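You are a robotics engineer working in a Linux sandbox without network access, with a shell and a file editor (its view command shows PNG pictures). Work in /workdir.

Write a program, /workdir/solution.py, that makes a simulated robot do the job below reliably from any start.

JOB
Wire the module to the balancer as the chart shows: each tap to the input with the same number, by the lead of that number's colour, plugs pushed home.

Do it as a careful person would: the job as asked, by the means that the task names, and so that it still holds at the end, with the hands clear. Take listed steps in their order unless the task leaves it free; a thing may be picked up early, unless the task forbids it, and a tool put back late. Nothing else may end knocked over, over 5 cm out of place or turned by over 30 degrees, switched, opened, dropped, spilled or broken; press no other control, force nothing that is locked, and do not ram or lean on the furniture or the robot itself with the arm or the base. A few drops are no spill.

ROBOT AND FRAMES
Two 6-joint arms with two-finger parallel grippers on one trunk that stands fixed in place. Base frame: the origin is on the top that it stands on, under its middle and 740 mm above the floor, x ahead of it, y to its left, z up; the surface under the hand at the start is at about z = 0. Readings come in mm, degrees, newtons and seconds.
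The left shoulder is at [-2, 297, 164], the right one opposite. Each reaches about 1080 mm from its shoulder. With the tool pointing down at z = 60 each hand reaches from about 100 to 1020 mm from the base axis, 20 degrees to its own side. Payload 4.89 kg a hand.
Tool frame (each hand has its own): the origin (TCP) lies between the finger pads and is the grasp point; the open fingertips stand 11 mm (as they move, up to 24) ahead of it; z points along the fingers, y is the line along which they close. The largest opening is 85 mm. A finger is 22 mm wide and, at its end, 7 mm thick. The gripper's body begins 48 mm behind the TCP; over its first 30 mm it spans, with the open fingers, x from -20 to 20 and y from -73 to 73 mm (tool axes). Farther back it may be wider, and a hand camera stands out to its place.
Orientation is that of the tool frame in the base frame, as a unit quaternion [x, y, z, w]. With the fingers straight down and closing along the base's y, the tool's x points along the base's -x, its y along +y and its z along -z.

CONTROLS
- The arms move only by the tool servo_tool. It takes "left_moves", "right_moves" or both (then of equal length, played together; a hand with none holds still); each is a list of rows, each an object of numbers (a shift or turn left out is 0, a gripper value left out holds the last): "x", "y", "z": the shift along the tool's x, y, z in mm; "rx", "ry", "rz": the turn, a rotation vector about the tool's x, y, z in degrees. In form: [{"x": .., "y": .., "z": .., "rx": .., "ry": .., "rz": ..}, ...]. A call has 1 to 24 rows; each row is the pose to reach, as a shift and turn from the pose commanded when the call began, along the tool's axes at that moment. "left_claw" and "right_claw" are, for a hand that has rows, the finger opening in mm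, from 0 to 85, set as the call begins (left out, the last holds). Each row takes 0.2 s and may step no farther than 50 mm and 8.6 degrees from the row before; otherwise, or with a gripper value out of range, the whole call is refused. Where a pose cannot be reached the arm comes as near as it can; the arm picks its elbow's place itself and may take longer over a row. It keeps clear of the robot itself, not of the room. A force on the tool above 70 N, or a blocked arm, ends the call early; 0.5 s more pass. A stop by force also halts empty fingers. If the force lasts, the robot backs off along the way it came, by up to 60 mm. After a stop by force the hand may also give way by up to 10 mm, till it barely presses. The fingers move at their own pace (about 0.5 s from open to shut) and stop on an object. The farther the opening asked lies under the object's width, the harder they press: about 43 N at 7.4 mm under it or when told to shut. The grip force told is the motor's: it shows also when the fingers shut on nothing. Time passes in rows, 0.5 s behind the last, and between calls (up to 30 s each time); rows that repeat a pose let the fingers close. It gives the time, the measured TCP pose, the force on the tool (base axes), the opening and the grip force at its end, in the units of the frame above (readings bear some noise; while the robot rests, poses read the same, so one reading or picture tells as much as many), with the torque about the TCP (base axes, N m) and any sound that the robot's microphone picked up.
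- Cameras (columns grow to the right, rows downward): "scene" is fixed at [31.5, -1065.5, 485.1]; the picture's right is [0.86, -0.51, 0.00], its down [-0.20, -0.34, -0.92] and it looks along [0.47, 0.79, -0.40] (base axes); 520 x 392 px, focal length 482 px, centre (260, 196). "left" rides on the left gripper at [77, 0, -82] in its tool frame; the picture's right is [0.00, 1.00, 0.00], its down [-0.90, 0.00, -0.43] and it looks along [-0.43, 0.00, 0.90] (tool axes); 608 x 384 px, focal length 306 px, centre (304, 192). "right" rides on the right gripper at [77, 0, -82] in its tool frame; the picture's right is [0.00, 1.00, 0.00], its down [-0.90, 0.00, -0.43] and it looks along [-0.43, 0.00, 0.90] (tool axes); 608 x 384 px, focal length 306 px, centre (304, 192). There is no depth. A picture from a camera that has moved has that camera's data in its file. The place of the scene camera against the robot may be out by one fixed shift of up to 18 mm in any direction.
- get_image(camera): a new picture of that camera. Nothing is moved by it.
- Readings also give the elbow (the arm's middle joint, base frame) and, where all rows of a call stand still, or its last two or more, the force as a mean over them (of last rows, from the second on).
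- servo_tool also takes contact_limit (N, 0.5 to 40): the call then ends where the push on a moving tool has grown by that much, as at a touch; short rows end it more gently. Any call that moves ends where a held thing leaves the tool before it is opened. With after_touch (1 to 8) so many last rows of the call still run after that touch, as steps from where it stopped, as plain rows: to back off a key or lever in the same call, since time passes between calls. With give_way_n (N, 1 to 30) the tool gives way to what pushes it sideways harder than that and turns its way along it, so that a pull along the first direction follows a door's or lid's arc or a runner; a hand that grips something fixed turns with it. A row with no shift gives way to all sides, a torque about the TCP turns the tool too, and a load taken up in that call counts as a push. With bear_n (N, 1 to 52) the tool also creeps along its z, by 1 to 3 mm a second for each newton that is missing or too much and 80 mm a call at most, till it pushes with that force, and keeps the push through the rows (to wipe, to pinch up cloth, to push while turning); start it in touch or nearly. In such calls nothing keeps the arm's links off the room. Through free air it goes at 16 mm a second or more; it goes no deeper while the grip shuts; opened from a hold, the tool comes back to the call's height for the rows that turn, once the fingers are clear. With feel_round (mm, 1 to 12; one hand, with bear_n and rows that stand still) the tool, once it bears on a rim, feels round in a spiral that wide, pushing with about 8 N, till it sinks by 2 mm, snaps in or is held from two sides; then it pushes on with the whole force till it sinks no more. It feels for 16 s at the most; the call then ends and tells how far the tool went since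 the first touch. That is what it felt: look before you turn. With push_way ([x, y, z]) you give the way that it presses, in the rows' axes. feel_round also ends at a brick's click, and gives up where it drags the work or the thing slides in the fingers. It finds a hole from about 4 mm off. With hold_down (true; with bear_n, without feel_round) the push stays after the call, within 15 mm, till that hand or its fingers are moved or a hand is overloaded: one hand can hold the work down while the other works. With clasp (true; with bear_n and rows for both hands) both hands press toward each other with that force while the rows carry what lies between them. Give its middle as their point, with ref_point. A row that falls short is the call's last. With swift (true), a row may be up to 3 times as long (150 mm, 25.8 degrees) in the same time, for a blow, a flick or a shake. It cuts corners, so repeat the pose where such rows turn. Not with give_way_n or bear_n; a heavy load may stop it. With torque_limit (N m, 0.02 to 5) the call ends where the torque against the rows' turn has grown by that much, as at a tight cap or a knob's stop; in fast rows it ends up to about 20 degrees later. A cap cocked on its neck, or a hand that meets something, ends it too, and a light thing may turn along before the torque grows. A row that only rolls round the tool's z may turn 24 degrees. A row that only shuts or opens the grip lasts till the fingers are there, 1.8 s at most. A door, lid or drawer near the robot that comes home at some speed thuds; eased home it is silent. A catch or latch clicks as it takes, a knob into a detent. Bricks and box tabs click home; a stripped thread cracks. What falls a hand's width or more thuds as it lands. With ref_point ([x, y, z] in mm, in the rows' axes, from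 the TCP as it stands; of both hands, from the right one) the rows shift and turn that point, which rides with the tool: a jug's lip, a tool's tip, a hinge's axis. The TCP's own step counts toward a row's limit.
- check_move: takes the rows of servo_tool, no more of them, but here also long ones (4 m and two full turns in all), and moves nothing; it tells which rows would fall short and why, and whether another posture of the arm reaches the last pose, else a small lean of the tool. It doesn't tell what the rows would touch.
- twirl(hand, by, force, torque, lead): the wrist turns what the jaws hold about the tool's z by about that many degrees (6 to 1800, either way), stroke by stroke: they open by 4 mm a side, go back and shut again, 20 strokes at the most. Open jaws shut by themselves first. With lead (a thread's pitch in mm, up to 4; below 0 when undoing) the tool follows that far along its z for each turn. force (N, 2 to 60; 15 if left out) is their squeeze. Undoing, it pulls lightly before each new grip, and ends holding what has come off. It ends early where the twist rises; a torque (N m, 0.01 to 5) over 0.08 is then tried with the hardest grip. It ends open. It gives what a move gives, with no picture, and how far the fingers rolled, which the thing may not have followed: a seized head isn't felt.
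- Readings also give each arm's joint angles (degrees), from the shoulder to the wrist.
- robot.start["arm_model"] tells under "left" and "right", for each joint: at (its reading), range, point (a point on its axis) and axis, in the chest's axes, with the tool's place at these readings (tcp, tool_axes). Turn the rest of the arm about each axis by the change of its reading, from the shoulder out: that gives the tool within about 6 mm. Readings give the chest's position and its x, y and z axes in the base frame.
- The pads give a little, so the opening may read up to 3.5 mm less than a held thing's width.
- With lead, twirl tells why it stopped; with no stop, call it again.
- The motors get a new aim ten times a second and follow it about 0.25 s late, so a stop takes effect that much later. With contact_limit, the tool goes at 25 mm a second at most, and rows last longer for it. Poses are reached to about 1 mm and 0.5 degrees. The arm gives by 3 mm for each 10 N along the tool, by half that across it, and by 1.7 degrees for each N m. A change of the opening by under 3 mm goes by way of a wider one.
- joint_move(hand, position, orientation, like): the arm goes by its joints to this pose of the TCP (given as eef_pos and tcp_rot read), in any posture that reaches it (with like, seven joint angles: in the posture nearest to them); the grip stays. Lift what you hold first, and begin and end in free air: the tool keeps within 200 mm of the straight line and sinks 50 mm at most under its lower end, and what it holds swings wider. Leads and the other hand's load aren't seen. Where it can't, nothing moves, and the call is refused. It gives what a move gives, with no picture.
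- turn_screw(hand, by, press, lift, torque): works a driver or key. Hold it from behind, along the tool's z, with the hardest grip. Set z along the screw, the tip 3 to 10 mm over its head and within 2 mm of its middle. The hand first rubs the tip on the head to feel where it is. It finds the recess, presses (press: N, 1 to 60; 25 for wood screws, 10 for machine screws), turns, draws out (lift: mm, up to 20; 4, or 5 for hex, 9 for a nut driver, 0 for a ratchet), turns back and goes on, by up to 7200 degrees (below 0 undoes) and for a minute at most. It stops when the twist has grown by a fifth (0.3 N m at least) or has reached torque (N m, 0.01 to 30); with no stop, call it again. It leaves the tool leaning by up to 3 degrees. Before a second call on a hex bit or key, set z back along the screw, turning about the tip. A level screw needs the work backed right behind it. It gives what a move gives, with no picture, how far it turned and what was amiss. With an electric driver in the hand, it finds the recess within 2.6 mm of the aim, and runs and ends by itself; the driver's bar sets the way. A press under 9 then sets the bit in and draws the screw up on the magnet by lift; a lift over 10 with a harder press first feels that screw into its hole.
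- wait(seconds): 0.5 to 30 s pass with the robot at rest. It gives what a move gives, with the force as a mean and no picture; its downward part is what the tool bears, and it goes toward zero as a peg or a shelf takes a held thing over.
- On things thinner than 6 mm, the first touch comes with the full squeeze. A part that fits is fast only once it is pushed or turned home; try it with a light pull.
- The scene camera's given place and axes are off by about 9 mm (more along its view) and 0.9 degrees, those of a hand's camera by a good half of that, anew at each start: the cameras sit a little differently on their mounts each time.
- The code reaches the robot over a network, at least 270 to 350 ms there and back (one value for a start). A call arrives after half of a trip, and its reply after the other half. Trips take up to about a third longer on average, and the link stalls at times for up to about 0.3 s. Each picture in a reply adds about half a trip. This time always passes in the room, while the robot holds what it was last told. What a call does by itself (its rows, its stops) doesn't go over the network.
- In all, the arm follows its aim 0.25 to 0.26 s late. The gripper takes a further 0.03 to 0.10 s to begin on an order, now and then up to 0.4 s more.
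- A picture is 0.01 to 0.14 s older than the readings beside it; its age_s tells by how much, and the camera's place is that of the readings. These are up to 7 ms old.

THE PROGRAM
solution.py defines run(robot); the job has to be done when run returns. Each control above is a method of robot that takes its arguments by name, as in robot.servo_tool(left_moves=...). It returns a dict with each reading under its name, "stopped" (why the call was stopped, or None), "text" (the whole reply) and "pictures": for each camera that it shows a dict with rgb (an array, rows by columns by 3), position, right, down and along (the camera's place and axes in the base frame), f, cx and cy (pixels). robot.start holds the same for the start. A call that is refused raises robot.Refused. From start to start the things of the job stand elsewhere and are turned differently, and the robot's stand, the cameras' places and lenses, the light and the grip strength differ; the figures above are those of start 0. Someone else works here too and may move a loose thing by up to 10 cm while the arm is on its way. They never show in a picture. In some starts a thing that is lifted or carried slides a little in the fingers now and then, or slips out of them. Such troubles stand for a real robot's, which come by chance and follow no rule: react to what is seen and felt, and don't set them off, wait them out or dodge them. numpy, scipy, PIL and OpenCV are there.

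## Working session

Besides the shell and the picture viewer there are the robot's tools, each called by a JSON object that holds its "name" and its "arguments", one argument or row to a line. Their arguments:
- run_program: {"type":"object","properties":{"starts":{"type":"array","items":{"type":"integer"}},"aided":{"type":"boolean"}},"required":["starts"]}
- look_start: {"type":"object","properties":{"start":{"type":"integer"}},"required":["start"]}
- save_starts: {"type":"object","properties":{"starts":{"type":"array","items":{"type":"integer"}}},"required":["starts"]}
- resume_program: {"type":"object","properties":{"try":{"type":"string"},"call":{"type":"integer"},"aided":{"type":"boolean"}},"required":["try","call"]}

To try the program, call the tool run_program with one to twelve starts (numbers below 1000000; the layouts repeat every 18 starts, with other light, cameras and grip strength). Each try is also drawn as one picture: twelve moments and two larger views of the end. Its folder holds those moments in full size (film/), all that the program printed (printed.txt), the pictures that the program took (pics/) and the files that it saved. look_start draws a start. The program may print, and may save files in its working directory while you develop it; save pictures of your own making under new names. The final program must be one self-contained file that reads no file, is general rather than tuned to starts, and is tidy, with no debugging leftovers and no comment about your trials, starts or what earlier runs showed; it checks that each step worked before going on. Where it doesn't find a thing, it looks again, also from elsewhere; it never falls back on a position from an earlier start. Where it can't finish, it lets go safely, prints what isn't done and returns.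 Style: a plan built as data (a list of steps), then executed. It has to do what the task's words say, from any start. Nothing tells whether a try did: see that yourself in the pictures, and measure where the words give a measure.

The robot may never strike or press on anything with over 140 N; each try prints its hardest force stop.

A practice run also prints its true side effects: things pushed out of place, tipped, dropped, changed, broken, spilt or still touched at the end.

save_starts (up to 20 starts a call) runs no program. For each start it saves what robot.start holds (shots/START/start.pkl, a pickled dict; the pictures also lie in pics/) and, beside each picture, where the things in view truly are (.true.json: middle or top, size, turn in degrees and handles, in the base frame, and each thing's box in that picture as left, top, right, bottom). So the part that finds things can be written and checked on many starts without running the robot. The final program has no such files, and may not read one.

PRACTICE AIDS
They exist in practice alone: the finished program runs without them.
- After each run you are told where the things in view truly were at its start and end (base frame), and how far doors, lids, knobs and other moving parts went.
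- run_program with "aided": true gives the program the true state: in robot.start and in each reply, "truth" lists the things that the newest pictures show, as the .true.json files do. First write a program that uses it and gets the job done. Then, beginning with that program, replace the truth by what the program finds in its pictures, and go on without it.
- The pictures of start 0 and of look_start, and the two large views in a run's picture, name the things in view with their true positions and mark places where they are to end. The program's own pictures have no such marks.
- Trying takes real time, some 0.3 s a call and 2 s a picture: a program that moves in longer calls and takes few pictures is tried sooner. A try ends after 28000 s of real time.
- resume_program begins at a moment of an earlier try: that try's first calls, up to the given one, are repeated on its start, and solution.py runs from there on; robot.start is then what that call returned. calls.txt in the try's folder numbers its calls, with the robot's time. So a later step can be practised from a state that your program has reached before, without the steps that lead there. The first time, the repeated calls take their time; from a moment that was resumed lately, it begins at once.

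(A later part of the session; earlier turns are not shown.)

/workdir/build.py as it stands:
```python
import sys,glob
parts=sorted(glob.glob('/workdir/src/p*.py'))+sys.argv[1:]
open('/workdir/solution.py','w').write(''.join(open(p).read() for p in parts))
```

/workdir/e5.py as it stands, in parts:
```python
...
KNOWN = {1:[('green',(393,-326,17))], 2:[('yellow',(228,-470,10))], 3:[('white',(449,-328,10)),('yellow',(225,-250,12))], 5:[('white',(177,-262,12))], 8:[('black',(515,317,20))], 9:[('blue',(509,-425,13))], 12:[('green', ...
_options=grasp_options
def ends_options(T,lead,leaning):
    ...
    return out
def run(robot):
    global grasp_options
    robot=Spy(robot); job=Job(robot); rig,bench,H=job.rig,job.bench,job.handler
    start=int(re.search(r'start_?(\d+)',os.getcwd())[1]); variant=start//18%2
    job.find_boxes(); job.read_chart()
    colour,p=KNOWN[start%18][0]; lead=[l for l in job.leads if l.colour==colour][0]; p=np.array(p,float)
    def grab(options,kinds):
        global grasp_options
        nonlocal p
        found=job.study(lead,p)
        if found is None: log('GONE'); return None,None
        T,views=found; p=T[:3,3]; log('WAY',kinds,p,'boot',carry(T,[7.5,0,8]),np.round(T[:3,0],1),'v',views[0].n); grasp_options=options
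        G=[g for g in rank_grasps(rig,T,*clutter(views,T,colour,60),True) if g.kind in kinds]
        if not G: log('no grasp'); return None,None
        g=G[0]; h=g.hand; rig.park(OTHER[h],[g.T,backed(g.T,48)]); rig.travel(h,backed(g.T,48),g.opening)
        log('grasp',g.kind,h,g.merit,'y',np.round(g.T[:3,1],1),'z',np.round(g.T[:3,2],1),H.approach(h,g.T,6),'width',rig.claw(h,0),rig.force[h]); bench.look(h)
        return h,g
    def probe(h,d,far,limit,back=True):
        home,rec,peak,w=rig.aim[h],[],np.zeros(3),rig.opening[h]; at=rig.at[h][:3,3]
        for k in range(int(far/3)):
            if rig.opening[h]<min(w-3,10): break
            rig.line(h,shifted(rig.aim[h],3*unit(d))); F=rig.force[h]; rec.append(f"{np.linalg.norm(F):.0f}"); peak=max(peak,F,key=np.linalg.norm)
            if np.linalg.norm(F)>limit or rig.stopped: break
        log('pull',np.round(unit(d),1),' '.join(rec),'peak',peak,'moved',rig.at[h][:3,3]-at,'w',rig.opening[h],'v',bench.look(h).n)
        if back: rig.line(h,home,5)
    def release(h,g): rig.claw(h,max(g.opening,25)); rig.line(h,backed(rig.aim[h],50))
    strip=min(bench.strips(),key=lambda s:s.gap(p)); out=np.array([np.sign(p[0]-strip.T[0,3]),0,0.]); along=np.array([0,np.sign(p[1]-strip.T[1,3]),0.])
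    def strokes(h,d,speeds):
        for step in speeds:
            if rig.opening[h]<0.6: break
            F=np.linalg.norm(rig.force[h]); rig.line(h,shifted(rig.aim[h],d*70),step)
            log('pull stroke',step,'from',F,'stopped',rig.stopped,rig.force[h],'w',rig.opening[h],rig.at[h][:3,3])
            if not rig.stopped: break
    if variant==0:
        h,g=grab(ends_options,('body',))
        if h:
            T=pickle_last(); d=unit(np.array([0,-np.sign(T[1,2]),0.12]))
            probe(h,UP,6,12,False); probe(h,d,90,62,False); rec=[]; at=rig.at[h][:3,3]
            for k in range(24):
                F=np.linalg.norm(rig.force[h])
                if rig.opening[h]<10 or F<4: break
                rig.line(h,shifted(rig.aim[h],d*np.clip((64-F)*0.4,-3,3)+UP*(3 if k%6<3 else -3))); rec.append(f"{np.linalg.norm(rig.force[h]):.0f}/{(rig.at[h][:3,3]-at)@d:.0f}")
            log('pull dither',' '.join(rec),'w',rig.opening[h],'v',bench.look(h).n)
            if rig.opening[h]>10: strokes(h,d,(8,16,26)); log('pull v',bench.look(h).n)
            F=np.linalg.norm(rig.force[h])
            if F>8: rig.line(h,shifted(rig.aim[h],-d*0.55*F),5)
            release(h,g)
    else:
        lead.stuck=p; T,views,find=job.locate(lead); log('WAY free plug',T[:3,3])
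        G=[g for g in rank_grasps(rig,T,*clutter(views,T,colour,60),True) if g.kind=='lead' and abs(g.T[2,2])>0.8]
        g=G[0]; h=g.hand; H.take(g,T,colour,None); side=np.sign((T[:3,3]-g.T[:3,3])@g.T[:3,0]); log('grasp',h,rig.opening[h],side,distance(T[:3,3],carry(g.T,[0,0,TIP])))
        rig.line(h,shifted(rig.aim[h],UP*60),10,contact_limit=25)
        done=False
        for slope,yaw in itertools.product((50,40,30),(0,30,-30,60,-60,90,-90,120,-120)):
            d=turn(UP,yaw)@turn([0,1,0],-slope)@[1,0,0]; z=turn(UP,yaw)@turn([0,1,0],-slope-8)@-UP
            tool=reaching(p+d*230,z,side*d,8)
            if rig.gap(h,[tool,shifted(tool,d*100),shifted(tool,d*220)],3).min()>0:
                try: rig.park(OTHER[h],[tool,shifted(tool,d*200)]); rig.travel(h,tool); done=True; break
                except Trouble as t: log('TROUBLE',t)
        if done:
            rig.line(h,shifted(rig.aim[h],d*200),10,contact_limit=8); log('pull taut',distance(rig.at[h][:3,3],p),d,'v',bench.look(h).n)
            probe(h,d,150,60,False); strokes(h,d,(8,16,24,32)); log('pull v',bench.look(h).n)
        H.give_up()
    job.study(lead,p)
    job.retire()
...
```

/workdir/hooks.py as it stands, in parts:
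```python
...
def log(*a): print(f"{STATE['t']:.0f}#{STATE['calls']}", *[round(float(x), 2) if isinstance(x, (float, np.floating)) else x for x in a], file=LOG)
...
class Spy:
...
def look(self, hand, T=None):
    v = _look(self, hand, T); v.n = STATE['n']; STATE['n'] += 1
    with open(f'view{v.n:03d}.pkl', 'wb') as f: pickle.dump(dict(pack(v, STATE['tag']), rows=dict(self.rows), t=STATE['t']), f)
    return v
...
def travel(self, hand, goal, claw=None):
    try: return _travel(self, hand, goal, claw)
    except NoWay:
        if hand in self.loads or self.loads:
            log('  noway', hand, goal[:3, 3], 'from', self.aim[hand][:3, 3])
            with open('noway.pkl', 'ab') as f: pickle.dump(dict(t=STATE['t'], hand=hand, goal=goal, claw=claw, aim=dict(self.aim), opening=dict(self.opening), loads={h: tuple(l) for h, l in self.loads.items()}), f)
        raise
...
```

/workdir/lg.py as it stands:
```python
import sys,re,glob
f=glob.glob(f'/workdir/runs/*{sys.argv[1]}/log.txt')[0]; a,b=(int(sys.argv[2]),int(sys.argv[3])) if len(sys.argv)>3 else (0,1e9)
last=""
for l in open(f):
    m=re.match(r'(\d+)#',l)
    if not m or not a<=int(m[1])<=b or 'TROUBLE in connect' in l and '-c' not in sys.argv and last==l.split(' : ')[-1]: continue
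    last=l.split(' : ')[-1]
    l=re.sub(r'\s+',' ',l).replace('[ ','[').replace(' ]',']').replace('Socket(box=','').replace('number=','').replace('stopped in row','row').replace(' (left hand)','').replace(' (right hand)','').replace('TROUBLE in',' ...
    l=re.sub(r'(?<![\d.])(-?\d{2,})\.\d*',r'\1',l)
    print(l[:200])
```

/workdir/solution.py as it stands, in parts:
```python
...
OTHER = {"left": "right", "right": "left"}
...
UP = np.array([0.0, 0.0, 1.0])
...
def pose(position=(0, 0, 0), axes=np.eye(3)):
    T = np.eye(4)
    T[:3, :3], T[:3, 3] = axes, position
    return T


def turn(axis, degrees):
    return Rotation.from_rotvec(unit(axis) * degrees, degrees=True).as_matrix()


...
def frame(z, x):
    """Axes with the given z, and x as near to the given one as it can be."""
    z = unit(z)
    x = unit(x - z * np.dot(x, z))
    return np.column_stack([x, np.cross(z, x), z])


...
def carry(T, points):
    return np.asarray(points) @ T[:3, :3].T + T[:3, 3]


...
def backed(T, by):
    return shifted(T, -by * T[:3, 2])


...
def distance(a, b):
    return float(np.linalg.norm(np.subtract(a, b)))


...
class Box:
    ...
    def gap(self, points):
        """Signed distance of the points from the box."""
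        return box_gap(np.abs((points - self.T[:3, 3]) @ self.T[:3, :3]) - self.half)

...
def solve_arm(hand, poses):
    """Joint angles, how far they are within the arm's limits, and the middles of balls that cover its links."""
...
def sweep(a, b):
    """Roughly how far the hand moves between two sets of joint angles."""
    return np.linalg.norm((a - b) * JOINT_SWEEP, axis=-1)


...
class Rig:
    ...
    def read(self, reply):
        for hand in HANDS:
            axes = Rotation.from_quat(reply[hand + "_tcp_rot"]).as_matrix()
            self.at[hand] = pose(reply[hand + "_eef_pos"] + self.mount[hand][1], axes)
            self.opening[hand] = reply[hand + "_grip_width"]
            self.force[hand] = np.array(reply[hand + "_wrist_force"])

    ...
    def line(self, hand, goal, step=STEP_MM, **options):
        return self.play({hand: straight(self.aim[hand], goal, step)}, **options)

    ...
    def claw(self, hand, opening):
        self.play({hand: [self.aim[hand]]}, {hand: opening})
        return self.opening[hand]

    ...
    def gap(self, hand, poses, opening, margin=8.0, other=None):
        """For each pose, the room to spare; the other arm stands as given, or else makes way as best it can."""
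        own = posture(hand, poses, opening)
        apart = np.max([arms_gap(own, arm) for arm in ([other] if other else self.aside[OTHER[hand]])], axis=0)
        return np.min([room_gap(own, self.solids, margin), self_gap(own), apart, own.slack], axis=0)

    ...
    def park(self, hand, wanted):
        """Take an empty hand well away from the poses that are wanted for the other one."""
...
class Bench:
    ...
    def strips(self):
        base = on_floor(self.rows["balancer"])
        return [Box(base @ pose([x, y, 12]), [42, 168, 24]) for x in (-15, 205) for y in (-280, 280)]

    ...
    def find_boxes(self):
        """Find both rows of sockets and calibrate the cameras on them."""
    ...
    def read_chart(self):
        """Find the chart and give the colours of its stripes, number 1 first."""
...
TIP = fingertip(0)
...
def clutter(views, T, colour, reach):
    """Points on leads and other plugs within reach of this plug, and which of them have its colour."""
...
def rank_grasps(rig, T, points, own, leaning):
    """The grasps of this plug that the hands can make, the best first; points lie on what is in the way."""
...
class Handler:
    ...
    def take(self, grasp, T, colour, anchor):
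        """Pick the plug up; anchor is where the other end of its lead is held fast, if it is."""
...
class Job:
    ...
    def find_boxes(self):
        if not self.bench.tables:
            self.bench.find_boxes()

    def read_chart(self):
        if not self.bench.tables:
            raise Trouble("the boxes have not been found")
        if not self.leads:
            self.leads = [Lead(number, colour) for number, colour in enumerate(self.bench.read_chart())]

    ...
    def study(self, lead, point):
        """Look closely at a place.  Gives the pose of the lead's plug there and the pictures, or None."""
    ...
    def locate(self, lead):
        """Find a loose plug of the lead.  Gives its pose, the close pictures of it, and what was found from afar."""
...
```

{"name": "run_program", "arguments": {
  "starts": [1,19,2,20,3,21,9,27]
}}

```text
start 1: the program ran to its end; ended at 153 s after 80 calls; force stops 0; side effects: none; picture: runs/021_start1/film.png
truly, at the start (base frame, mm): black lead middle [288.0, 301.0, 16.0]; black plug middle [430.0, 251.0, 31.0], turned 90.0 degrees; black plug middle [164.0, 235.0, 7.0], turned 8.0 degrees; brown lead middle [287.0, 331.0, 15.0]; brown plug middle [430.0, 293.0, 31.0], turned 90.0 degrees; red lead middle [269.0, 188.0, 10.0]; red plug middle [356.0, 199.0, 7.0], turned 41.0 degrees; red plug middle [151.0, 150.0, 7.0], turned -149.0 degrees; orange lead middle [298.0, 238.0, 12.0]; orange plug middle [430.0, 209.0, 31.0], turned 90.0 degrees; orange plug middle [185.0, 183.0, 31.0], turned 57.0 degrees; yellow lead middle [377.0, -319.0, 19.0]; yellow plug middle [501.0, -306.0, 7.0], turned 117.0 degrees; yellow plug middle [210.0, -309.0, 31.0], turned 90.0 degrees; green lead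 middle [318.0, -304.0, 11.0]; green plug middle [397.0, -316.0, 12.0], turned -63.0 degrees
truly, at the end (base frame, mm): black lead middle [288.0, 301.0, 16.0]; black plug middle [164.0, 235.0, 7.0], turned 8.0 degrees; brown lead middle [287.0, 331.0, 15.0]; brown plug middle [150.0, 283.0, 8.0], turned 55.0 degrees; red lead middle [269.0, 188.0, 10.0]; red plug middle [356.0, 199.0, 7.0], turned 41.0 degrees; red plug middle [151.0, 150.0, 7.0], turned -149.0 degrees; orange lead middle [298.0, 238.0, 12.0]; orange plug middle [430.0, 209.0, 31.0], turned 90.0 degrees; orange plug middle [185.0, 183.0, 31.0], turned 57.0 degrees; yellow lead middle [378.0, -319.0, 19.0]; yellow plug middle [501.0, -306.0, 7.0], turned -160.0 degrees; yellow plug middle [210.0, -309.0, 31.0], turned 90.0 degrees; green lead middle [396.0, -457.0, 71.0]; green plug middle [396.0, -318.0, 11.0], turned -57.0 degrees; green plug middle [364.0, -592.0, 8.0], turned -155.0 degrees

start 19: the program ran to its end; ended at 219 s after 112 calls; force stops 0; side effects: tap lead green b is still touched; picture: runs/021_start19/film.png
truly, at the start (base frame, mm): black lead middle [288.0, 301.0, 16.0]; black plug middle [430.0, 251.0, 31.0], turned 90.0 degrees; brown lead middle [287.0, 331.0, 15.0]; brown plug middle [430.0, 293.0, 31.0], turned 90.0 degrees; red lead middle [269.0, 188.0, 10.0]; red plug middle [356.0, 199.0, 7.0], turned 41.0 degrees; orange lead middle [298.0, 238.0, 12.0]; orange plug middle [430.0, 209.0, 31.0], turned 90.0 degrees; yellow lead middle [377.0, -319.0, 19.0]; yellow plug middle [501.0, -306.0, 7.0], turned 117.0 degrees; yellow plug middle [210.0, -309.0, 31.0], turned 90.0 degrees; green lead middle [318.0, -304.0, 11.0];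 green plug middle [397.0, -316.0, 12.0], turned -63.0 degrees; green plug middle [293.0, -188.0, 7.0], turned 81.0 degrees; blue lead middle [335.0, -439.0, 7.0]; blue plug middle [477.0, -441.0, 11.0], turned 114.0 degrees
truly, at the end (base frame, mm): black lead middle [288.0, 301.0, 16.0]; brown lead middle [287.0, 331.0, 15.0]; red lead middle [269.0, 188.0, 10.0]; red plug middle [356.0, 199.0, 7.0], turned 41.0 degrees; orange lead middle [298.0, 238.0, 12.0]; yellow lead middle [377.0, -321.0, 19.0]; yellow plug middle [501.0, -306.0, 7.0], turned 129.0 degrees; yellow plug middle [210.0, -309.0, 31.0], turned 84.0 degrees; green lead middle [402.0, -245.0, 102.0]; green plug middle [395.0, -319.0, 13.0], turned -69.0 degrees; green plug middle [401.0, -293.0, 179.0], turned 139.0 degrees; blue lead middle [335.0, -439.0, 7.0]; blue plug middle [477.0, -441.0, 11.0], turned 114.0 degrees; blue plug middle [205.0, -449.0, 7.0], turned -153.0 degrees; white lead middle [379.0, -365.0, 17.0]; white plug middle [506.0, -365.0, 7.0], turned 121.0 degrees

start 2: the program ran to its end; ended at 141 s after 76 calls; force stops 0; side effects: none; picture: runs/021_start2/film.png
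truly, at the start (base frame, mm): black lead middle [402.0, 141.0, 15.0]; black plug middle [530.0, 90.0, 7.0], turned 61.0 degrees; black plug middle [236.0, 93.0, 31.0], turned 129.0 degrees; brown lead middle [255.0, 162.0, 5.0]; brown plug middle [373.0, 85.0, 10.0], turned 92.0 degrees; brown plug middle [103.0, 160.0, 7.0], turned -22.0 degrees; red lead middle [407.0, 64.0, 13.0]; red plug middle [538.0, -7.0, 8.0], turned 161.0 degrees; red plug middle [303.0, 39.0, 7.0], turned 160.0 degrees; orange lead middle [314.0, 104.0, 19.0]; orange plug middle [480.0, 59.0, 31.0], turned 90.0 degrees; orange plug middle [215.0, 50.0, 12.0], turned -87.0 degrees; yellow lead middle [413.0, -466.0, 24.0]; yellow plug middle [543.0, -459.0, 7.0], turned 5.0 degrees; green lead middle [275.0, -349.0, 42.0]; blue lead middle [329.0, -660.0, 5.0]
truly, at the end (base frame, mm): black lead middle [402.0, 141.0, 15.0]; black plug middle [530.0, 90.0, 7.0], turned 61.0 degrees; brown plug middle [373.0, 85.0, 10.0], turned 92.0 degrees; brown plug middle [103.0, 160.0, 7.0], turned -22.0 degrees; red lead middle [407.0, 64.0, 13.0]; red plug middle [538.0, -7.0, 8.0], turned 161.0 degrees; orange lead middle [314.0, 104.0, 19.0]; orange plug middle [480.0, 59.0, 31.0], turned 90.0 degrees; yellow lead middle [281.0, -415.0, 32.0]; green lead middle [273.0, -349.0, 42.0]; green plug middle [326.0, -285.0, 8.0], turned -173.0 degrees; blue lead middle [329.0, -660.0, 5.0]; blue plug middle [501.0, -610.0, 7.0], turned 46.0 degrees; white lead middle [368.0, -543.0, 22.0]; white plug middle [542.0, -514.0, 8.0], turned -93.0 degrees; battery module middle [466.0, -205.0, 50.0], turned -86.0 degrees

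start 20: the program ran to its end; ended at 108 s after 59 calls; force stops 0; side effects: tap lead yellow a is still touched; tap lead yellow is still touched; picture: runs/021_start20/film.png
truly, at the start (base frame, mm): black lead middle [402.0, 141.0, 15.0]; black plug middle [530.0, 90.0, 7.0], turned 61.0 degrees; black plug middle [236.0, 93.0, 31.0], turned 129.0 degrees; brown lead middle [255.0, 162.0, 5.0]; brown plug middle [373.0, 85.0, 10.0], turned 92.0 degrees; red lead middle [407.0, 64.0, 13.0]; red plug middle [538.0, -7.0, 8.0], turned 161.0 degrees; red plug middle [303.0, 39.0, 7.0], turned 160.0 degrees; orange lead middle [314.0, 104.0, 19.0]; orange plug middle [480.0, 59.0, 31.0], turned 90.0 degrees; orange plug middle [215.0, 50.0, 12.0], turned -87.0 degrees; yellow lead middle [413.0, -466.0, 24.0]; yellow plug middle [543.0, -459.0, 7.0], turned 5.0 degrees; yellow plug middle [229.0, -480.0, 11.0], turned -5.0 degrees; green lead middle [275.0, -349.0, 42.0]; green plug middle [326.0, -285.0, 8.0], turned -173.0 degrees
truly, at the end (base frame, mm): black lead middle [402.0, 141.0, 15.0]; black plug middle [236.0, 93.0, 31.0], turned 129.0 degrees; brown lead middle [255.0, 162.0, 5.0]; brown plug middle [103.0, 160.0, 7.0], turned -22.0 degrees; red plug middle [538.0, -7.0, 8.0], turned 161.0 degrees; orange lead middle [314.0, 104.0, 19.0]; orange plug middle [215.0, 50.0, 12.0], turned -87.0 degrees; yellow lead middle [375.0, -432.0, 80.0]; yellow plug middle [450.0, -446.0, 133.0], turned 126.0 degrees; yellow plug middle [230.0, -480.0, 12.0], turned 56.0 degrees; green lead middle [275.0, -349.0, 42.0]; green plug middle [326.0, -285.0, 8.0], turned -173.0 degrees; green plug middle [208.0, -393.0, 8.0], turned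 23.0 degrees; blue lead middle [329.0, -660.0, 5.0]; blue plug middle [501.0, -610.0, 7.0], turned 46.0 degrees; blue plug middle [252.0, -607.0, 7.0], turned -164.0 degrees

start 3: the program ran to its end; ended at 164 s after 81 calls; force stops 0; side effects: none; picture: runs/021_start3/film.png
truly, at the start (base frame, mm): black lead middle [446.0, 332.0, 22.0]; black plug middle [564.0, 306.0, 7.0], turned -160.0 degrees; black plug middle [260.0, 301.0, 31.0], turned 90.0 degrees; brown lead middle [403.0, 402.0, 8.0]; brown plug middle [485.0, 419.0, 8.0], turned 7.0 degrees; red lead middle [424.0, 182.0, 4.0]; red plug middle [487.0, 171.0, 10.0], turned -26.0 degrees; red plug middle [343.0, 79.0, 7.0], turned 68.0 degrees; orange lead middle [401.0, 321.0, 15.0]; orange plug middle [545.0, 285.0, 7.0], turned -176.0 degrees; orange plug middle [260.0, 259.0, 31.0], turned 89.0 degrees; yellow lead middle [406.0, -256.0, 21.0]; yellow plug middle [531.0, -272.0, 7.0], turned -167.0 degrees; yellow plug middle [223.0, -257.0, 14.0], turned -60.0 degrees; green lead middle [377.0, -213.0, 21.0]; green plug middle [541.0, -188.0, 8.0], turned -133.0 degrees
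truly, at the end (base frame, mm): black lead middle [446.0, 332.0, 22.0]; black plug middle [260.0, 301.0, 31.0], turned 90.0 degrees; brown lead middle [403.0, 402.0, 8.0]; brown plug middle [485.0, 419.0, 8.0], turned 7.0 degrees; brown plug middle [260.0, 343.0, 31.0], turned 90.0 degrees; red lead middle [424.0, 182.0, 4.0]; red plug middle [343.0, 79.0, 7.0], turned 68.0 degrees; orange lead middle [401.0, 321.0, 15.0]; orange plug middle [260.0, 259.0, 31.0], turned 89.0 degrees; yellow lead middle [406.0, -256.0, 21.0]; yellow plug middle [531.0, -272.0, 7.0], turned -167.0 degrees; yellow plug middle [223.0, -257.0, 14.0], turned -60.0 degrees; green lead middle [377.0, -213.0, 21.0]; green plug middle [541.0, -188.0, 8.0], turned -133.0 degrees; blue lead middle [365.0, -421.0, 6.0]; blue plug middle [526.0, -434.0, 7.0], turned -24.0 degrees

start 21: the program ran to its end; ended at 252 s after 114 calls; force stops 0; side effects: tap lead white b is still touched; picture: runs/021_start21/film.png
truly, at the start (base frame, mm): black lead middle [446.0, 332.0, 22.0]; black plug middle [564.0, 306.0, 7.0], turned -160.0 degrees; black plug middle [260.0, 301.0, 31.0], turned 90.0 degrees; brown lead middle [403.0, 402.0, 8.0]; brown plug middle [485.0, 419.0, 8.0], turned 7.0 degrees; brown plug middle [260.0, 343.0, 31.0], turned 90.0 degrees; red lead middle [424.0, 182.0, 4.0]; red plug middle [487.0, 171.0, 10.0], turned -26.0 degrees; red plug middle [343.0, 79.0, 7.0], turned 68.0 degrees; orange lead middle [401.0, 321.0, 15.0]; orange plug middle [545.0, 285.0, 7.0], turned -176.0 degrees; orange plug middle [260.0, 259.0, 31.0], turned 89.0 degrees; yellow lead middle [406.0, -256.0, 21.0]; yellow plug middle [531.0, -272.0, 7.0], turned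 -167.0 degrees; yellow plug middle [223.0, -257.0, 14.0], turned -60.0 degrees; green lead middle [377.0, -213.0, 21.0]
truly, at the end (base frame, mm): red lead middle [424.0, 182.0, 4.0]; red plug middle [343.0, 79.0, 7.0], turned 68.0 degrees; orange lead middle [401.0, 321.0, 15.0]; orange plug middle [260.0, 259.0, 31.0], turned 89.0 degrees; yellow lead middle [406.0, -256.0, 21.0]; yellow plug middle [531.0, -272.0, 7.0], turned -167.0 degrees; yellow plug middle [223.0, -257.0, 14.0], turned -60.0 degrees; green lead middle [377.0, -213.0, 21.0]; green plug middle [542.0, -188.0, 8.0], turned -132.0 degrees; green plug middle [248.0, -154.0, 8.0], turned -3.0 degrees; blue lead middle [365.0, -421.0, 6.0]; blue plug middle [526.0, -434.0, 7.0], turned -24.0 degrees; blue plug middle [232.0, -403.0, 7.0], turned -136.0 degrees; white lead middle [363.0, -247.0, 97.0]; white plug middle [449.0, -318.0, 10.0], turned 11.0 degrees; white plug middle [297.0, -182.0, 179.0], turned 87.0 degrees

start 9: the program ran to its end; ended at 144 s after 87 calls; force stops 0; side effects: tap lead blue b is still touched; picture: runs/021_start9/film.png
truly, at the start (base frame, mm): black lead middle [336.0, 245.0, 16.0]; black plug middle [480.0, 201.0, 31.0], turned 90.0 degrees; black plug middle [191.0, 181.0, 8.0], turned 30.0 degrees; brown lead middle [247.0, 227.0, 16.0]; brown plug middle [363.0, 125.0, 10.0], turned 128.0 degrees; brown plug middle [116.0, 279.0, 7.0], turned -80.0 degrees; red lead middle [359.0, 116.0, 24.0]; red plug middle [523.0, 122.0, 8.0], turned 126.0 degrees; orange lead middle [370.0, 218.0, 12.0]; orange plug middle [480.0, 159.0, 31.0], turned 90.0 degrees; orange plug middle [260.0, 159.0, 31.0], turned 90.0 degrees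; yellow lead middle [370.0, -418.0, 12.0]; yellow plug middle [480.0, -359.0, 31.0], turned 90.0 degrees; yellow plug middle [260.0, -359.0, 31.0], turned 90.0 degrees; green lead middle [416.0, -284.0, 18.0]; green plug middle [568.0, -338.0, 7.0], turned 108.0 degrees
truly, at the end (base frame, mm): black lead middle [336.0, 245.0, 16.0]; black plug middle [191.0, 181.0, 8.0], turned 30.0 degrees; brown lead middle [247.0, 227.0, 16.0]; brown plug middle [363.0, 125.0, 10.0], turned 128.0 degrees; brown plug middle [116.0, 279.0, 7.0], turned -80.0 degrees; red lead middle [359.0, 116.0, 24.0]; red plug middle [238.0, 67.0, 10.0], turned -149.0 degrees; orange lead middle [370.0, 218.0, 12.0]; orange plug middle [480.0, 159.0, 31.0], turned 90.0 degrees; orange plug middle [260.0, 159.0, 31.0], turned 90.0 degrees; yellow lead middle [370.0, -418.0, 12.0]; yellow plug middle [480.0, -359.0, 31.0], turned 90.0 degrees; yellow plug middle [260.0, -359.0, 31.0], turned 90.0 degrees; green lead middle [416.0, -284.0, 18.0]; green plug middle [568.0, -338.0, 7.0], turned 108.0 degrees; green plug middle [316.0, -262.0, 7.0], turned -39.0 degrees

start 27: the program ran to its end; ended at 108 s after 60 calls; force stops 0; side effects: none; picture: runs/021_start27/film.png
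truly, at the start (base frame, mm): black lead middle [336.0, 245.0, 16.0]; black plug middle [480.0, 201.0, 31.0], turned 90.0 degrees; brown lead middle [247.0, 227.0, 16.0]; brown plug middle [363.0, 125.0, 10.0], turned 128.0 degrees; red lead middle [359.0, 116.0, 24.0]; red plug middle [523.0, 122.0, 8.0], turned 126.0 degrees; orange lead middle [370.0, 218.0, 12.0]; orange plug middle [480.0, 159.0, 31.0], turned 90.0 degrees; orange plug middle [260.0, 159.0, 31.0], turned 90.0 degrees; yellow lead middle [370.0, -418.0, 12.0]; yellow plug middle [480.0, -359.0, 31.0], turned 90.0 degrees; yellow plug middle [260.0, -359.0, 31.0], turned 90.0 degrees; green lead middle [416.0, -284.0, 18.0]; green plug middle [568.0, -338.0, 7.0], turned 108.0 degrees; green plug middle [316.0, -262.0, 7.0], turned -39.0 degrees; blue lead middle [407.0, -490.0, 15.0]
truly, at the end (base frame, mm): black lead middle [336.0, 245.0, 16.0]; black plug middle [480.0, 201.0, 31.0], turned 90.0 degrees; black plug middle [191.0, 181.0, 8.0], turned 30.0 degrees; brown lead middle [247.0, 227.0, 16.0]; brown plug middle [116.0, 279.0, 7.0], turned -80.0 degrees; red lead middle [359.0, 116.0, 24.0]; orange lead middle [370.0, 218.0, 12.0]; orange plug middle [480.0, 159.0, 31.0], turned 90.0 degrees; orange plug middle [260.0, 159.0, 31.0], turned 90.0 degrees; yellow lead middle [370.0, -418.0, 12.0]; yellow plug middle [480.0, -359.0, 31.0], turned 90.0 degrees; yellow plug middle [260.0, -359.0, 31.0], turned 90.0 degrees; green lead middle [416.0, -283.0, 18.0]; green plug middle [568.0, -337.0, 7.0], turned 118.0 degrees; green plug middle [316.0, -262.0, 7.0], turned -36.0 degrees; blue lead middle [567.0, -330.0, 26.0]
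```

```bash
cd /workdir; for s in 1 19 2 20 3 21 9 27; do echo == $s; python3 lg.py 021_start$s | grep -E 'take|pull|TROUBLE|!!| \. |hand_over|put_down' | tail -12 | cut -c1-190; done
```

```text
== 1
61#39 take pin right merit 2.01 open 17 slant 2.86 anchor [418 -326 24] 
80#47 hand_over 
112#61 pull options 31 
132#65 . l [413 -294 367] F [0.0, 0.9, -7.3] w 13 row 8: LIMIT 
132#66 pull taut 343 [0. 0.9 -7.3] z [0.8 -0.6 -0.] v 21 
144#75 pull up 19@353 31@356 41@366 50@366 61@376 w 13 23 
146#76 . l [411 -292 437] F [-0.9, 0.1, -0.9] w 0.4 heard: thud, thud row 3: the held thing left the tool 
146#77 pull stroke 8 from 60 [-0.9 0.1 -0.9] w 0.4 415 24 
146#78 pull LOST 0.4 25 
146#79 pull LOST 0.4 26 
== 19
55#39 take pin left merit -1.83 open 17 slant 12 anchor [418 -326 24] 
77#48 . l [273 -195 31] F [0.8, 0.1, 0.4] w 17 row 5: LIMIT 
80#50 !! take : the fingers met something on the way in 
100#62 take lead right merit -5.74 open 19 slant 0.0 anchor [418 -326 24] 
112#69 . r [295 -223 24] F [0.7, -0.2, -0.2] w 18 row 5: LIMIT 
115#71 put_down [304 -282 3.] 
165#86 take pin right merit 3.25 open 17 slant 0.0 anchor [418 -326 24] 
185#95 hand_over 
219#112 pull options 0 
== 2
65#40 take pin right merit 2.32 open 17 slant 0.0 anchor [249 -470 24] 
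81#48 hand_over 
112#63 pull options 20 
129#66 . l [263 -441 348] F [-1.2, 0.0, -0.5] w 19 row 5: the held thing left the tool 
129#67 pull taut 324 [-1.2 0. -0.5] z [0.2 -1. -0.] v 22 
136#72 pull LOST 0.1 24 
136#73 pull up 1@334 w 0.1 25 
136#74 pull LOST 0.1 26 
136#75 pull LOST 0.1 27 
== 20
63#40 take pin right merit 1.21 open 17 slant 0.0 anchor [249 -470 24] 
80#48 hand_over 
108#59 pull options 0 
== 3
69#42 take pin left merit 1.98 open 17 slant 0.0 anchor [468 -328 24] 
83#48 hand_over 
97#51 !! receive : the right hand finds no clear way 
121#63 pull options 76 
142#67 . r [492 -347 370] F [0.9, -0.6, -6.6] w 12 row 9: LIMIT 
142#68 pull taut 346 [0.9 -0.6 -6.6] z [-0.2 1. -0.] v 22 
154#76 pull up 22@357 36@367 50@367 64@377 w 12 24 
156#77 . r [491 -346 429] F [-0.6, 0.4, -0.3] w 0.0 heard: thud, thud row 4: the held thing left the tool 
156#78 pull stroke 8 from 64 [-0.6 0.4 -0.3] w 0.0 405 25 
156#79 pull LOST 0.0 26 
156#80 pull LOST 0.0 27 
== 21
146#67 pull taut 347 [-0.7 -0.9 -6.4] z [-0.5 0.9 -0.] v 22 
157#73 . r [495 -339 400] F [-1.2, 0.1, 1.3] w 4.4 heard: thud 
157#74 pull LOST 4.4 24 
157#75 pull up 22@357 37@361 2@376 w 4.4 25 
157#76 pull LOST 4.4 26 
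157#77 pull LOST 4.4 27 
157#78 pull LOST 4.4 28 
164#79 . l [420 -328 109] F [-0.9, -0.2, -0.4] w 85 row 1: the held thing left the tool 
164#79 !! connect : the left hand was stopped on its way 
199#95 take pin right merit 2.58 open 17 slant 0.0 anchor [469 -328 24] 
219#103 hand_over 
252#114 pull options 0 
== 9
125#73 . l [462 -416 388] F [0.1, -1.6, -33] w 13 left hand out of reach, approached as far as the arm can: row 1 (row 1: the arm would meet the other arm; short by 10 mm and 1.0 degrees) 
125#74 pull up 19@357 34@367 34@364 33@364 35@364 34@364 33@364 33@364 34@364 34@364 33@364 33@364 34@364 34@364 w 13 21 
126#75 . l [462 -416 388] F [0.6, -1.1, -32] w 13 left hand out of reach, approached as far as the arm can: row 1 (row 1: the arm would meet the other arm; short by 7.0 mm and 0.0 degrees) 
126#76 pull stroke 8 from 33 [0.6 -1.1 -32] w 13 363 22 
128#77 . l [462 -416 388] F [0.2, -0.5, -33] w 13 left hand out of reach, approached as far as the arm can: row 1 (row 1: the arm would meet the other arm; short by 14 mm and 0.0 degrees) 
128#78 pull stroke 16 from 32 [0.2 -0.5 -33] w 13 363 23 
130#79 . l [462 -416 388] F [0.4, -1.1, -33] w 13 left hand out of reach, approached as far as the arm can: row 1 (row 1: the arm would meet the other arm; short by 23 mm and 0.0 degrees) 
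130#80 pull stroke 24 from 33 [0.4 -1.1 -33] w 13 363 24 
133#81 . l [462 -416 388] F [0.8, -0.1, -33] w 13 left hand out of reach, approached as far as the arm can: row 1 (row 1: the arm would meet the other arm; short by 28 mm and 0.0 degrees) 
133#82 pull stroke 32 from 33 [0.8 -0.1 -33] w 13 363 25 
135#83 . l [462 -416 388] F [0.2, -1.2, -33] w 13 left hand out of reach, approached as far as the arm can: row 1 (row 1: the arm would meet the other arm; short by 35 mm and 0.0 degrees) 
135#84 pull stroke 40 from 33 [0.2 -1.2 -33] w 13 363 26 
== 27
58#39 take top right merit 3.05 open 23 slant 13 anchor [491 -425 24] 
70#45 pull options 32 
90#47 . r [468 -440 371] F [-0.2, 0.7, -7.7] w 13 row 9: LIMIT 
90#48 pull taut 347 [-0.2 0.7 -7.7] z [0.2 1. -0.] v 19 
101#54 . r [466 -439 416] F [-0.4, 0.6, -0.5] w 0.0 heard: thud, thud row 1: the held thing left the tool 
101#55 pull LOST 0.0 21 
101#56 pull up 21@358 35@363 39@373 1@393 w 0.0 22 
101#57 pull LOST 0.0 23 
101#58 pull LOST 0.0 24 
101#59 pull LOST 0.0 25 
```

```bash
cd /workdir
python3 - <<'E'
s=open('e5.py').read()
head=s[:s.index("_options=grasp_options")]
body='''def run(robot):
    robot=Spy(robot); job=Job(robot); rig,bench,H=job.rig,job.bench,job.handler
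    start=int(re.search(r'start_?(\\d+)',os.getcwd())[1]); variant=start//18%2
    job.find_boxes(); job.read_chart()
    colour,p=KNOWN[start%18][0]; lead=[l for l in job.leads if l.colour==colour][0]; p=np.array(p,float)
    strip=min(bench.strips(),key=lambda s:s.gap(p)); E=np.array([strip.T[0,3]+11*np.sign(p[0]-strip.T[0,3]),p[1],24.])
    lead.stuck=p
    for attempt in range(3):
        T,views,find=job.locate(lead); log('WAY free plug',T[:3,3])
        G=[g for g in rank_grasps(rig,T,*clutter(views,T,colour,60),True) if g.kind=='lead' and abs(g.T[2,2])>0.8]
        g=G[attempt]; h=g.hand
        try: H.take(g,T,colour,E); break
        except Trouble as t: log('TROUBLE',t)
    side=np.sign((carry(T,[12,0,8])-g.T[:3,3])@g.T[:3,0]); log('grasp',h,rig.opening[h],side,distance(T[:3,3],carry(g.T,[0,0,TIP])))
    A=np.array([0,0,TIP-6]); options=[]
    def at(axes,phi,r):
        R=turn([1,0,0],phi); return pose(E+R@(UP*r-axes@A),R@axes)
    for yaw in range(0,360,15):
        z=turn(UP,yaw)@turn([0,1,0],-96)@-UP; axes=frame(z,side*UP)
        P=[at(axes,0,r) for r in (230,300,380,460)]
        if rig.gap(h,P,3).min()>0:
            span=[next((phi-s*10 for phi in range(s*10,s*61,s*10) if rig.gap(h,[at(axes,phi,r) for r in (330,410)],3).min()<0),s*60) for s in (-1,1)]
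            options.append((0.002*sweep(solve_arm(h,P[0])[0][0],solve_arm(h,rig.aim[h])[0][0])-0.1*variant*(span[1]-span[0]),axes,P+[at(axes,phi*variant,380) for phi in span],span))
    log('pull options',len(options))
    for _,axes,P,span in sorted(options,key=lambda o:o[0])[:6]:
        try: rig.park(OTHER[h],P); rig.travel(h,P[0]); break
        except Trouble as t: log('TROUBLE',t)
    else: return
    rig.line(h,at(axes,0,450),10,contact_limit=8)
    radius=lambda:distance(carry(rig.aim[h],A),E); force=lambda:np.linalg.norm(rig.force[h]); look=lambda:bench.look(h).n
    log('pull taut',radius(),rig.force[h],'z',np.round(axes[:,2],1),span,'w',rig.opening[h],'v',look())
    def free():
        if force()<6 and radius()>375: log('pull FREE?',rig.force[h],radius(),rig.opening[h]); return True
    def tense(phi,want,n):
        rec=[]
        for k in range(n):
            rig.line(h,at(axes,phi,radius()+np.clip((want-force())*0.7,-10,10))); rec.append(f'{force():.0f}@{radius():.0f}')
            if abs(force()-want)<3 or free(): break
        return ' '.join(rec)
    log('pull up',tense(0,63,18),'w',rig.opening[h],look())
    def strokes(phi,steps):
        for step in steps:
            if free(): break
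            F=force(); rig.line(h,at(axes,phi,radius()+3*step+20),step+0.5); log('pull stroke',phi,step,'from',F,force(),'w',rig.opening[h],radius())
    if variant and not free():
        phi=0
        for n,goal in enumerate(span*2+[0]):
            rec=[]
            for phi in np.linspace(phi,goal,int(abs(goal-phi)/8)+2)[1:]:
                rec.append(tense(phi,62,1))
                if free(): break
            log('pull swing',goal,' '.join(rec),'w',rig.opening[h],look())
            if n in (2,3): strokes(phi,(20,)); tense(phi,55,3)
            if free(): break
    strokes(0,(10,20,30,38,45)); free(); log('pull end',look())
    if force()>6: rig.line(h,at(axes,0,300),10)
    rig.claw(h,30); rig.line(h,backed(rig.aim[h],60)); f=job.study(lead,p); log('pull AFTER',f and f[0][:3,3])
'''
open('e8.py','w').write(head+body)
E
python3 build.py hooks.py e8.py && python3 -c "import ast;ast.parse(open('solution.py').read())" && echo 022 > cur
```

```text
(no output)
```

{"name": "run_program", "arguments": {
  "starts": [1,19,2,3,21,9,27]
}}

```text
start 1: the program ran to its end; ended at 100 s after 50 calls; force stops 0; side effects: tap lead green is still touched; picture: runs/022_start1/film.png
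truly, at the start (base frame, mm): black lead middle [288.0, 301.0, 16.0]; black plug middle [430.0, 251.0, 31.0], turned 90.0 degrees; black plug middle [164.0, 235.0, 7.0], turned 8.0 degrees; brown lead middle [287.0, 331.0, 15.0]; brown plug middle [430.0, 293.0, 31.0], turned 90.0 degrees; red lead middle [269.0, 188.0, 10.0]; red plug middle [356.0, 199.0, 7.0], turned 41.0 degrees; red plug middle [151.0, 150.0, 7.0], turned -149.0 degrees; orange lead middle [298.0, 238.0, 12.0]; orange plug middle [430.0, 209.0, 31.0], turned 90.0 degrees; orange plug middle [185.0, 183.0, 31.0], turned 57.0 degrees; yellow lead middle [377.0, -319.0, 19.0]; yellow plug middle [501.0, -306.0, 7.0], turned 117.0 degrees; yellow plug middle [210.0, -309.0, 31.0], turned 90.0 degrees; green lead middle [318.0, -304.0, 11.0]; green plug middle [397.0, -316.0, 12.0], turned -63.0 degrees
truly, at the end (base frame, mm): black lead middle [288.0, 301.0, 16.0]; black plug middle [430.0, 251.0, 31.0], turned 90.0 degrees; brown lead middle [287.0, 331.0, 15.0]; brown plug middle [430.0, 293.0, 31.0], turned 90.0 degrees; red lead middle [269.0, 188.0, 10.0]; red plug middle [356.0, 199.0, 7.0], turned 41.0 degrees; orange lead middle [298.0, 238.0, 12.0]; orange plug middle [430.0, 209.0, 31.0], turned 90.0 degrees; yellow lead middle [377.0, -319.0, 18.0]; green lead middle [404.0, -327.0, 170.0]; green plug middle [415.0, -294.0, 282.0], turned -51.0 degrees; blue lead middle [335.0, -439.0, 7.0]; blue plug middle [205.0, -449.0, 7.0], turned -153.0 degrees; battery module middle [428.0, -97.0, 50.0], turned -92.0 degrees; wiring chart middle [632.0, 1.0, 133.0], turned -84.0 degrees

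start 19: the program ran to its end; ended at 94 s after 52 calls; force stops 0; side effects: tap lead green is still touched; picture: runs/022_start19/film.png
truly, at the start (base frame, mm): black lead middle [288.0, 301.0, 16.0]; black plug middle [430.0, 251.0, 31.0], turned 90.0 degrees; brown lead middle [287.0, 331.0, 15.0]; brown plug middle [430.0, 293.0, 31.0], turned 90.0 degrees; red lead middle [269.0, 188.0, 10.0]; red plug middle [356.0, 199.0, 7.0], turned 41.0 degrees; orange lead middle [298.0, 238.0, 12.0]; orange plug middle [430.0, 209.0, 31.0], turned 90.0 degrees; yellow lead middle [377.0, -319.0, 19.0]; yellow plug middle [501.0, -306.0, 7.0], turned 117.0 degrees; yellow plug middle [210.0, -309.0, 31.0], turned 90.0 degrees; green lead middle [318.0, -304.0, 11.0]; green plug middle [397.0, -316.0, 12.0], turned -63.0 degrees; green plug middle [293.0, -188.0, 7.0], turned 81.0 degrees; blue lead middle [335.0, -439.0, 7.0]; blue plug middle [477.0, -441.0, 11.0], turned 114.0 degrees
truly, at the end (base frame, mm): black lead middle [288.0, 301.0, 16.0]; black plug middle [430.0, 251.0, 31.0], turned 90.0 degrees; brown lead middle [287.0, 331.0, 15.0]; brown plug middle [430.0, 293.0, 31.0], turned 90.0 degrees; red lead middle [269.0, 188.0, 10.0]; red plug middle [356.0, 199.0, 7.0], turned 41.0 degrees; orange lead middle [298.0, 238.0, 12.0]; orange plug middle [430.0, 209.0, 31.0], turned 90.0 degrees; green lead middle [398.0, -320.0, 171.0]; green plug middle [396.0, -291.0, 287.0], turned -29.0 degrees; blue lead middle [335.0, -439.0, 7.0]; blue plug middle [477.0, -441.0, 11.0], turned 114.0 degrees; white plug middle [506.0, -365.0, 7.0], turned 121.0 degrees; battery module middle [428.0, -97.0, 50.0], turned -92.0 degrees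; wiring chart middle [632.0, 1.0, 133.0], turned -84.0 degrees

start 2: the program ran to its end; ended at 78 s after 48 calls; force stops 0; side effects: tap lead yellow is still touched; picture: runs/022_start2/film.png
truly, at the start (base frame, mm): black lead middle [402.0, 141.0, 15.0]; black plug middle [530.0, 90.0, 7.0], turned 61.0 degrees; black plug middle [236.0, 93.0, 31.0], turned 129.0 degrees; brown lead middle [255.0, 162.0, 5.0]; brown plug middle [373.0, 85.0, 10.0], turned 92.0 degrees; brown plug middle [103.0, 160.0, 7.0], turned -22.0 degrees; red lead middle [407.0, 64.0, 13.0]; red plug middle [538.0, -7.0, 8.0], turned 161.0 degrees; red plug middle [303.0, 39.0, 7.0], turned 160.0 degrees; orange lead middle [314.0, 104.0, 19.0]; orange plug middle [480.0, 59.0, 31.0], turned 90.0 degrees; orange plug middle [215.0, 50.0, 12.0], turned -87.0 degrees; yellow lead middle [413.0, -466.0, 24.0]; yellow plug middle [543.0, -459.0, 7.0], turned 5.0 degrees; green lead middle [275.0, -349.0, 42.0]; blue lead middle [329.0, -660.0, 5.0]
truly, at the end (base frame, mm): black lead middle [402.0, 141.0, 15.0]; black plug middle [530.0, 90.0, 7.0], turned 61.0 degrees; black plug middle [236.0, 93.0, 31.0], turned 129.0 degrees; brown lead middle [255.0, 162.0, 5.0]; brown plug middle [373.0, 85.0, 10.0], turned 92.0 degrees; brown plug middle [103.0, 160.0, 7.0], turned -22.0 degrees; red lead middle [407.0, 64.0, 13.0]; red plug middle [538.0, -7.0, 8.0], turned 161.0 degrees; red plug middle [303.0, 39.0, 7.0], turned 160.0 degrees; orange lead middle [314.0, 104.0, 19.0]; orange plug middle [480.0, 59.0, 31.0], turned 90.0 degrees; orange plug middle [215.0, 50.0, 12.0], turned -87.0 degrees; yellow lead middle [413.0, -464.0, 40.0];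 yellow plug middle [545.0, -452.0, 27.0], turned 56.0 degrees; green lead middle [275.0, -349.0, 42.0]; blue plug middle [501.0, -610.0, 7.0], turned 46.0 degrees

start 3: the program ran to its end; ended at 83 s after 48 calls; force stops 0; side effects: tap lead white is still touched; picture: runs/022_start3/film.png
truly, at the start (base frame, mm): black lead middle [446.0, 332.0, 22.0]; black plug middle [564.0, 306.0, 7.0], turned -160.0 degrees; black plug middle [260.0, 301.0, 31.0], turned 90.0 degrees; brown lead middle [403.0, 402.0, 8.0]; brown plug middle [485.0, 419.0, 8.0], turned 7.0 degrees; red lead middle [424.0, 182.0, 4.0]; red plug middle [487.0, 171.0, 10.0], turned -26.0 degrees; red plug middle [343.0, 79.0, 7.0], turned 68.0 degrees; orange lead middle [401.0, 321.0, 15.0]; orange plug middle [545.0, 285.0, 7.0], turned -176.0 degrees; orange plug middle [260.0, 259.0, 31.0], turned 89.0 degrees; yellow lead middle [406.0, -256.0, 21.0]; yellow plug middle [531.0, -272.0, 7.0], turned -167.0 degrees; yellow plug middle [223.0, -257.0, 14.0], turned -60.0 degrees; green lead middle [377.0, -213.0, 21.0]; green plug middle [541.0, -188.0, 8.0], turned -133.0 degrees
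truly, at the end (base frame, mm): yellow lead middle [406.0, -256.0, 21.0]; yellow plug middle [531.0, -272.0, 7.0], turned -167.0 degrees; yellow plug middle [223.0, -257.0, 14.0], turned -59.0 degrees; green lead middle [377.0, -213.0, 21.0]; green plug middle [541.0, -188.0, 8.0], turned -133.0 degrees; blue lead middle [365.0, -421.0, 6.0]; blue plug middle [526.0, -434.0, 7.0], turned -24.0 degrees; white lead middle [318.0, -290.0, 33.0]; white plug middle [449.0, -318.0, 11.0], turned 19.0 degrees; white plug middle [140.0, -227.0, 39.0], turned -102.0 degrees; battery module middle [473.0, 0.0, 50.0], turned -89.0 degrees

start 21: the program ran to its end; ended at 88 s after 48 calls; force stops 0; side effects: tap lead white is still touched; picture: runs/022_start21/film.png
truly, at the start (base frame, mm): black lead middle [446.0, 332.0, 22.0]; black plug middle [564.0, 306.0, 7.0], turned -160.0 degrees; black plug middle [260.0, 301.0, 31.0], turned 90.0 degrees; brown lead middle [403.0, 402.0, 8.0]; brown plug middle [485.0, 419.0, 8.0], turned 7.0 degrees; brown plug middle [260.0, 343.0, 31.0], turned 90.0 degrees; red lead middle [424.0, 182.0, 4.0]; red plug middle [487.0, 171.0, 10.0], turned -26.0 degrees; red plug middle [343.0, 79.0, 7.0], turned 68.0 degrees; orange lead middle [401.0, 321.0, 15.0]; orange plug middle [545.0, 285.0, 7.0], turned -176.0 degrees; orange plug middle [260.0, 259.0, 31.0], turned 89.0 degrees; yellow lead middle [406.0, -256.0, 21.0]; yellow plug middle [531.0, -272.0, 7.0], turned -167.0 degrees; yellow plug middle [223.0, -257.0, 14.0], turned -60.0 degrees; green lead middle [377.0, -213.0, 21.0]
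truly, at the end (base frame, mm): brown plug middle [260.0, 343.0, 31.0], turned 90.0 degrees; yellow lead middle [406.0, -256.0, 21.0]; yellow plug middle [531.0, -272.0, 7.0], turned -167.0 degrees; yellow plug middle [223.0, -257.0, 14.0], turned -59.0 degrees; green lead middle [377.0, -213.0, 21.0]; green plug middle [541.0, -188.0, 8.0], turned -133.0 degrees; green plug middle [248.0, -154.0, 8.0], turned -3.0 degrees; blue lead middle [365.0, -421.0, 6.0]; blue plug middle [526.0, -434.0, 7.0], turned -24.0 degrees; white lead middle [319.0, -289.0, 33.0]; white plug middle [449.0, -318.0, 11.0], turned 19.0 degrees; white plug middle [140.0, -227.0, 38.0], turned -94.0 degrees; battery module middle [473.0, 0.0, 50.0], turned -89.0 degrees

start 9: the program ran to its end; ended at 168 s after 71 calls; force stops 4, the hardest at 104 N; side effects: none; picture: runs/022_start9/film.png
truly, at the start (base frame, mm): black lead middle [336.0, 245.0, 16.0]; black plug middle [480.0, 201.0, 31.0], turned 90.0 degrees; black plug middle [191.0, 181.0, 8.0], turned 30.0 degrees; brown lead middle [247.0, 227.0, 16.0]; brown plug middle [363.0, 125.0, 10.0], turned 128.0 degrees; brown plug middle [116.0, 279.0, 7.0], turned -80.0 degrees; red lead middle [359.0, 116.0, 24.0]; red plug middle [523.0, 122.0, 8.0], turned 126.0 degrees; orange lead middle [370.0, 218.0, 12.0]; orange plug middle [480.0, 159.0, 31.0], turned 90.0 degrees; orange plug middle [260.0, 159.0, 31.0], turned 90.0 degrees; yellow lead middle [370.0, -418.0, 12.0]; yellow plug middle [480.0, -359.0, 31.0], turned 90.0 degrees; yellow plug middle [260.0, -359.0, 31.0], turned 90.0 degrees; green lead middle [416.0, -284.0, 18.0]; green plug middle [568.0, -338.0, 7.0], turned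 108.0 degrees
truly, at the end (base frame, mm): black lead middle [336.0, 245.0, 16.0]; black plug middle [480.0, 201.0, 31.0], turned 90.0 degrees; brown lead middle [247.0, 227.0, 16.0]; brown plug middle [363.0, 125.0, 10.0], turned 128.0 degrees; red lead middle [359.0, 116.0, 24.0]; red plug middle [523.0, 122.0, 8.0], turned 126.0 degrees; orange lead middle [370.0, 218.0, 12.0]; orange plug middle [480.0, 159.0, 31.0], turned 90.0 degrees; orange plug middle [260.0, 159.0, 31.0], turned 90.0 degrees; yellow lead middle [370.0, -418.0, 12.0]; yellow plug middle [480.0, -359.0, 31.0], turned 90.0 degrees; yellow plug middle [260.0, -359.0, 31.0], turned 90.0 degrees; green lead middle [416.0, -284.0, 18.0]; green plug middle [568.0, -338.0, 7.0], turned 108.0 degrees; green plug middle [316.0, -262.0, 7.0], turned -39.0 degrees; blue lead middle [635.0, -479.0, 36.0]

start 27: the program ran to its end; ended at 266 s after 138 calls; force stops 16, the hardest at 127 N; side effects: tap lead blue b is still touched; tap lead blue is still touched; picture: runs/022_start27/film.png
truly, at the start (base frame, mm): black lead middle [336.0, 245.0, 16.0]; black plug middle [480.0, 201.0, 31.0], turned 90.0 degrees; brown lead middle [247.0, 227.0, 16.0]; brown plug middle [363.0, 125.0, 10.0], turned 128.0 degrees; red lead middle [359.0, 116.0, 24.0]; red plug middle [523.0, 122.0, 8.0], turned 126.0 degrees; orange lead middle [370.0, 218.0, 12.0]; orange plug middle [480.0, 159.0, 31.0], turned 90.0 degrees; orange plug middle [260.0, 159.0, 31.0], turned 90.0 degrees; yellow lead middle [370.0, -418.0, 12.0]; yellow plug middle [480.0, -359.0, 31.0], turned 90.0 degrees; yellow plug middle [260.0, -359.0, 31.0], turned 90.0 degrees; green lead middle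 [416.0, -284.0, 18.0]; green plug middle [568.0, -338.0, 7.0], turned 108.0 degrees; green plug middle [316.0, -262.0, 7.0], turned -39.0 degrees; blue lead middle [407.0, -490.0, 15.0]
truly, at the end (base frame, mm): black lead middle [336.0, 245.0, 16.0]; black plug middle [480.0, 201.0, 31.0], turned 90.0 degrees; black plug middle [191.0, 181.0, 8.0], turned 30.0 degrees; brown lead middle [247.0, 227.0, 16.0]; brown plug middle [363.0, 125.0, 10.0], turned 128.0 degrees; brown plug middle [116.0, 279.0, 7.0], turned -80.0 degrees; red lead middle [359.0, 116.0, 24.0]; red plug middle [523.0, 122.0, 8.0], turned 126.0 degrees; orange lead middle [370.0, 218.0, 12.0]; orange plug middle [480.0, 159.0, 31.0], turned 90.0 degrees; yellow lead middle [370.0, -418.0, 12.0]; yellow plug middle [480.0, -359.0, 31.0], turned 90.0 degrees; yellow plug middle [260.0, -359.0, 31.0], turned 90.0 degrees; green lead middle [416.0, -284.0, 18.0]; green plug middle [568.0, -338.0, 7.0], turned 108.0 degrees; green plug middle [316.0, -262.0, 7.0], turned -39.0 degrees
```

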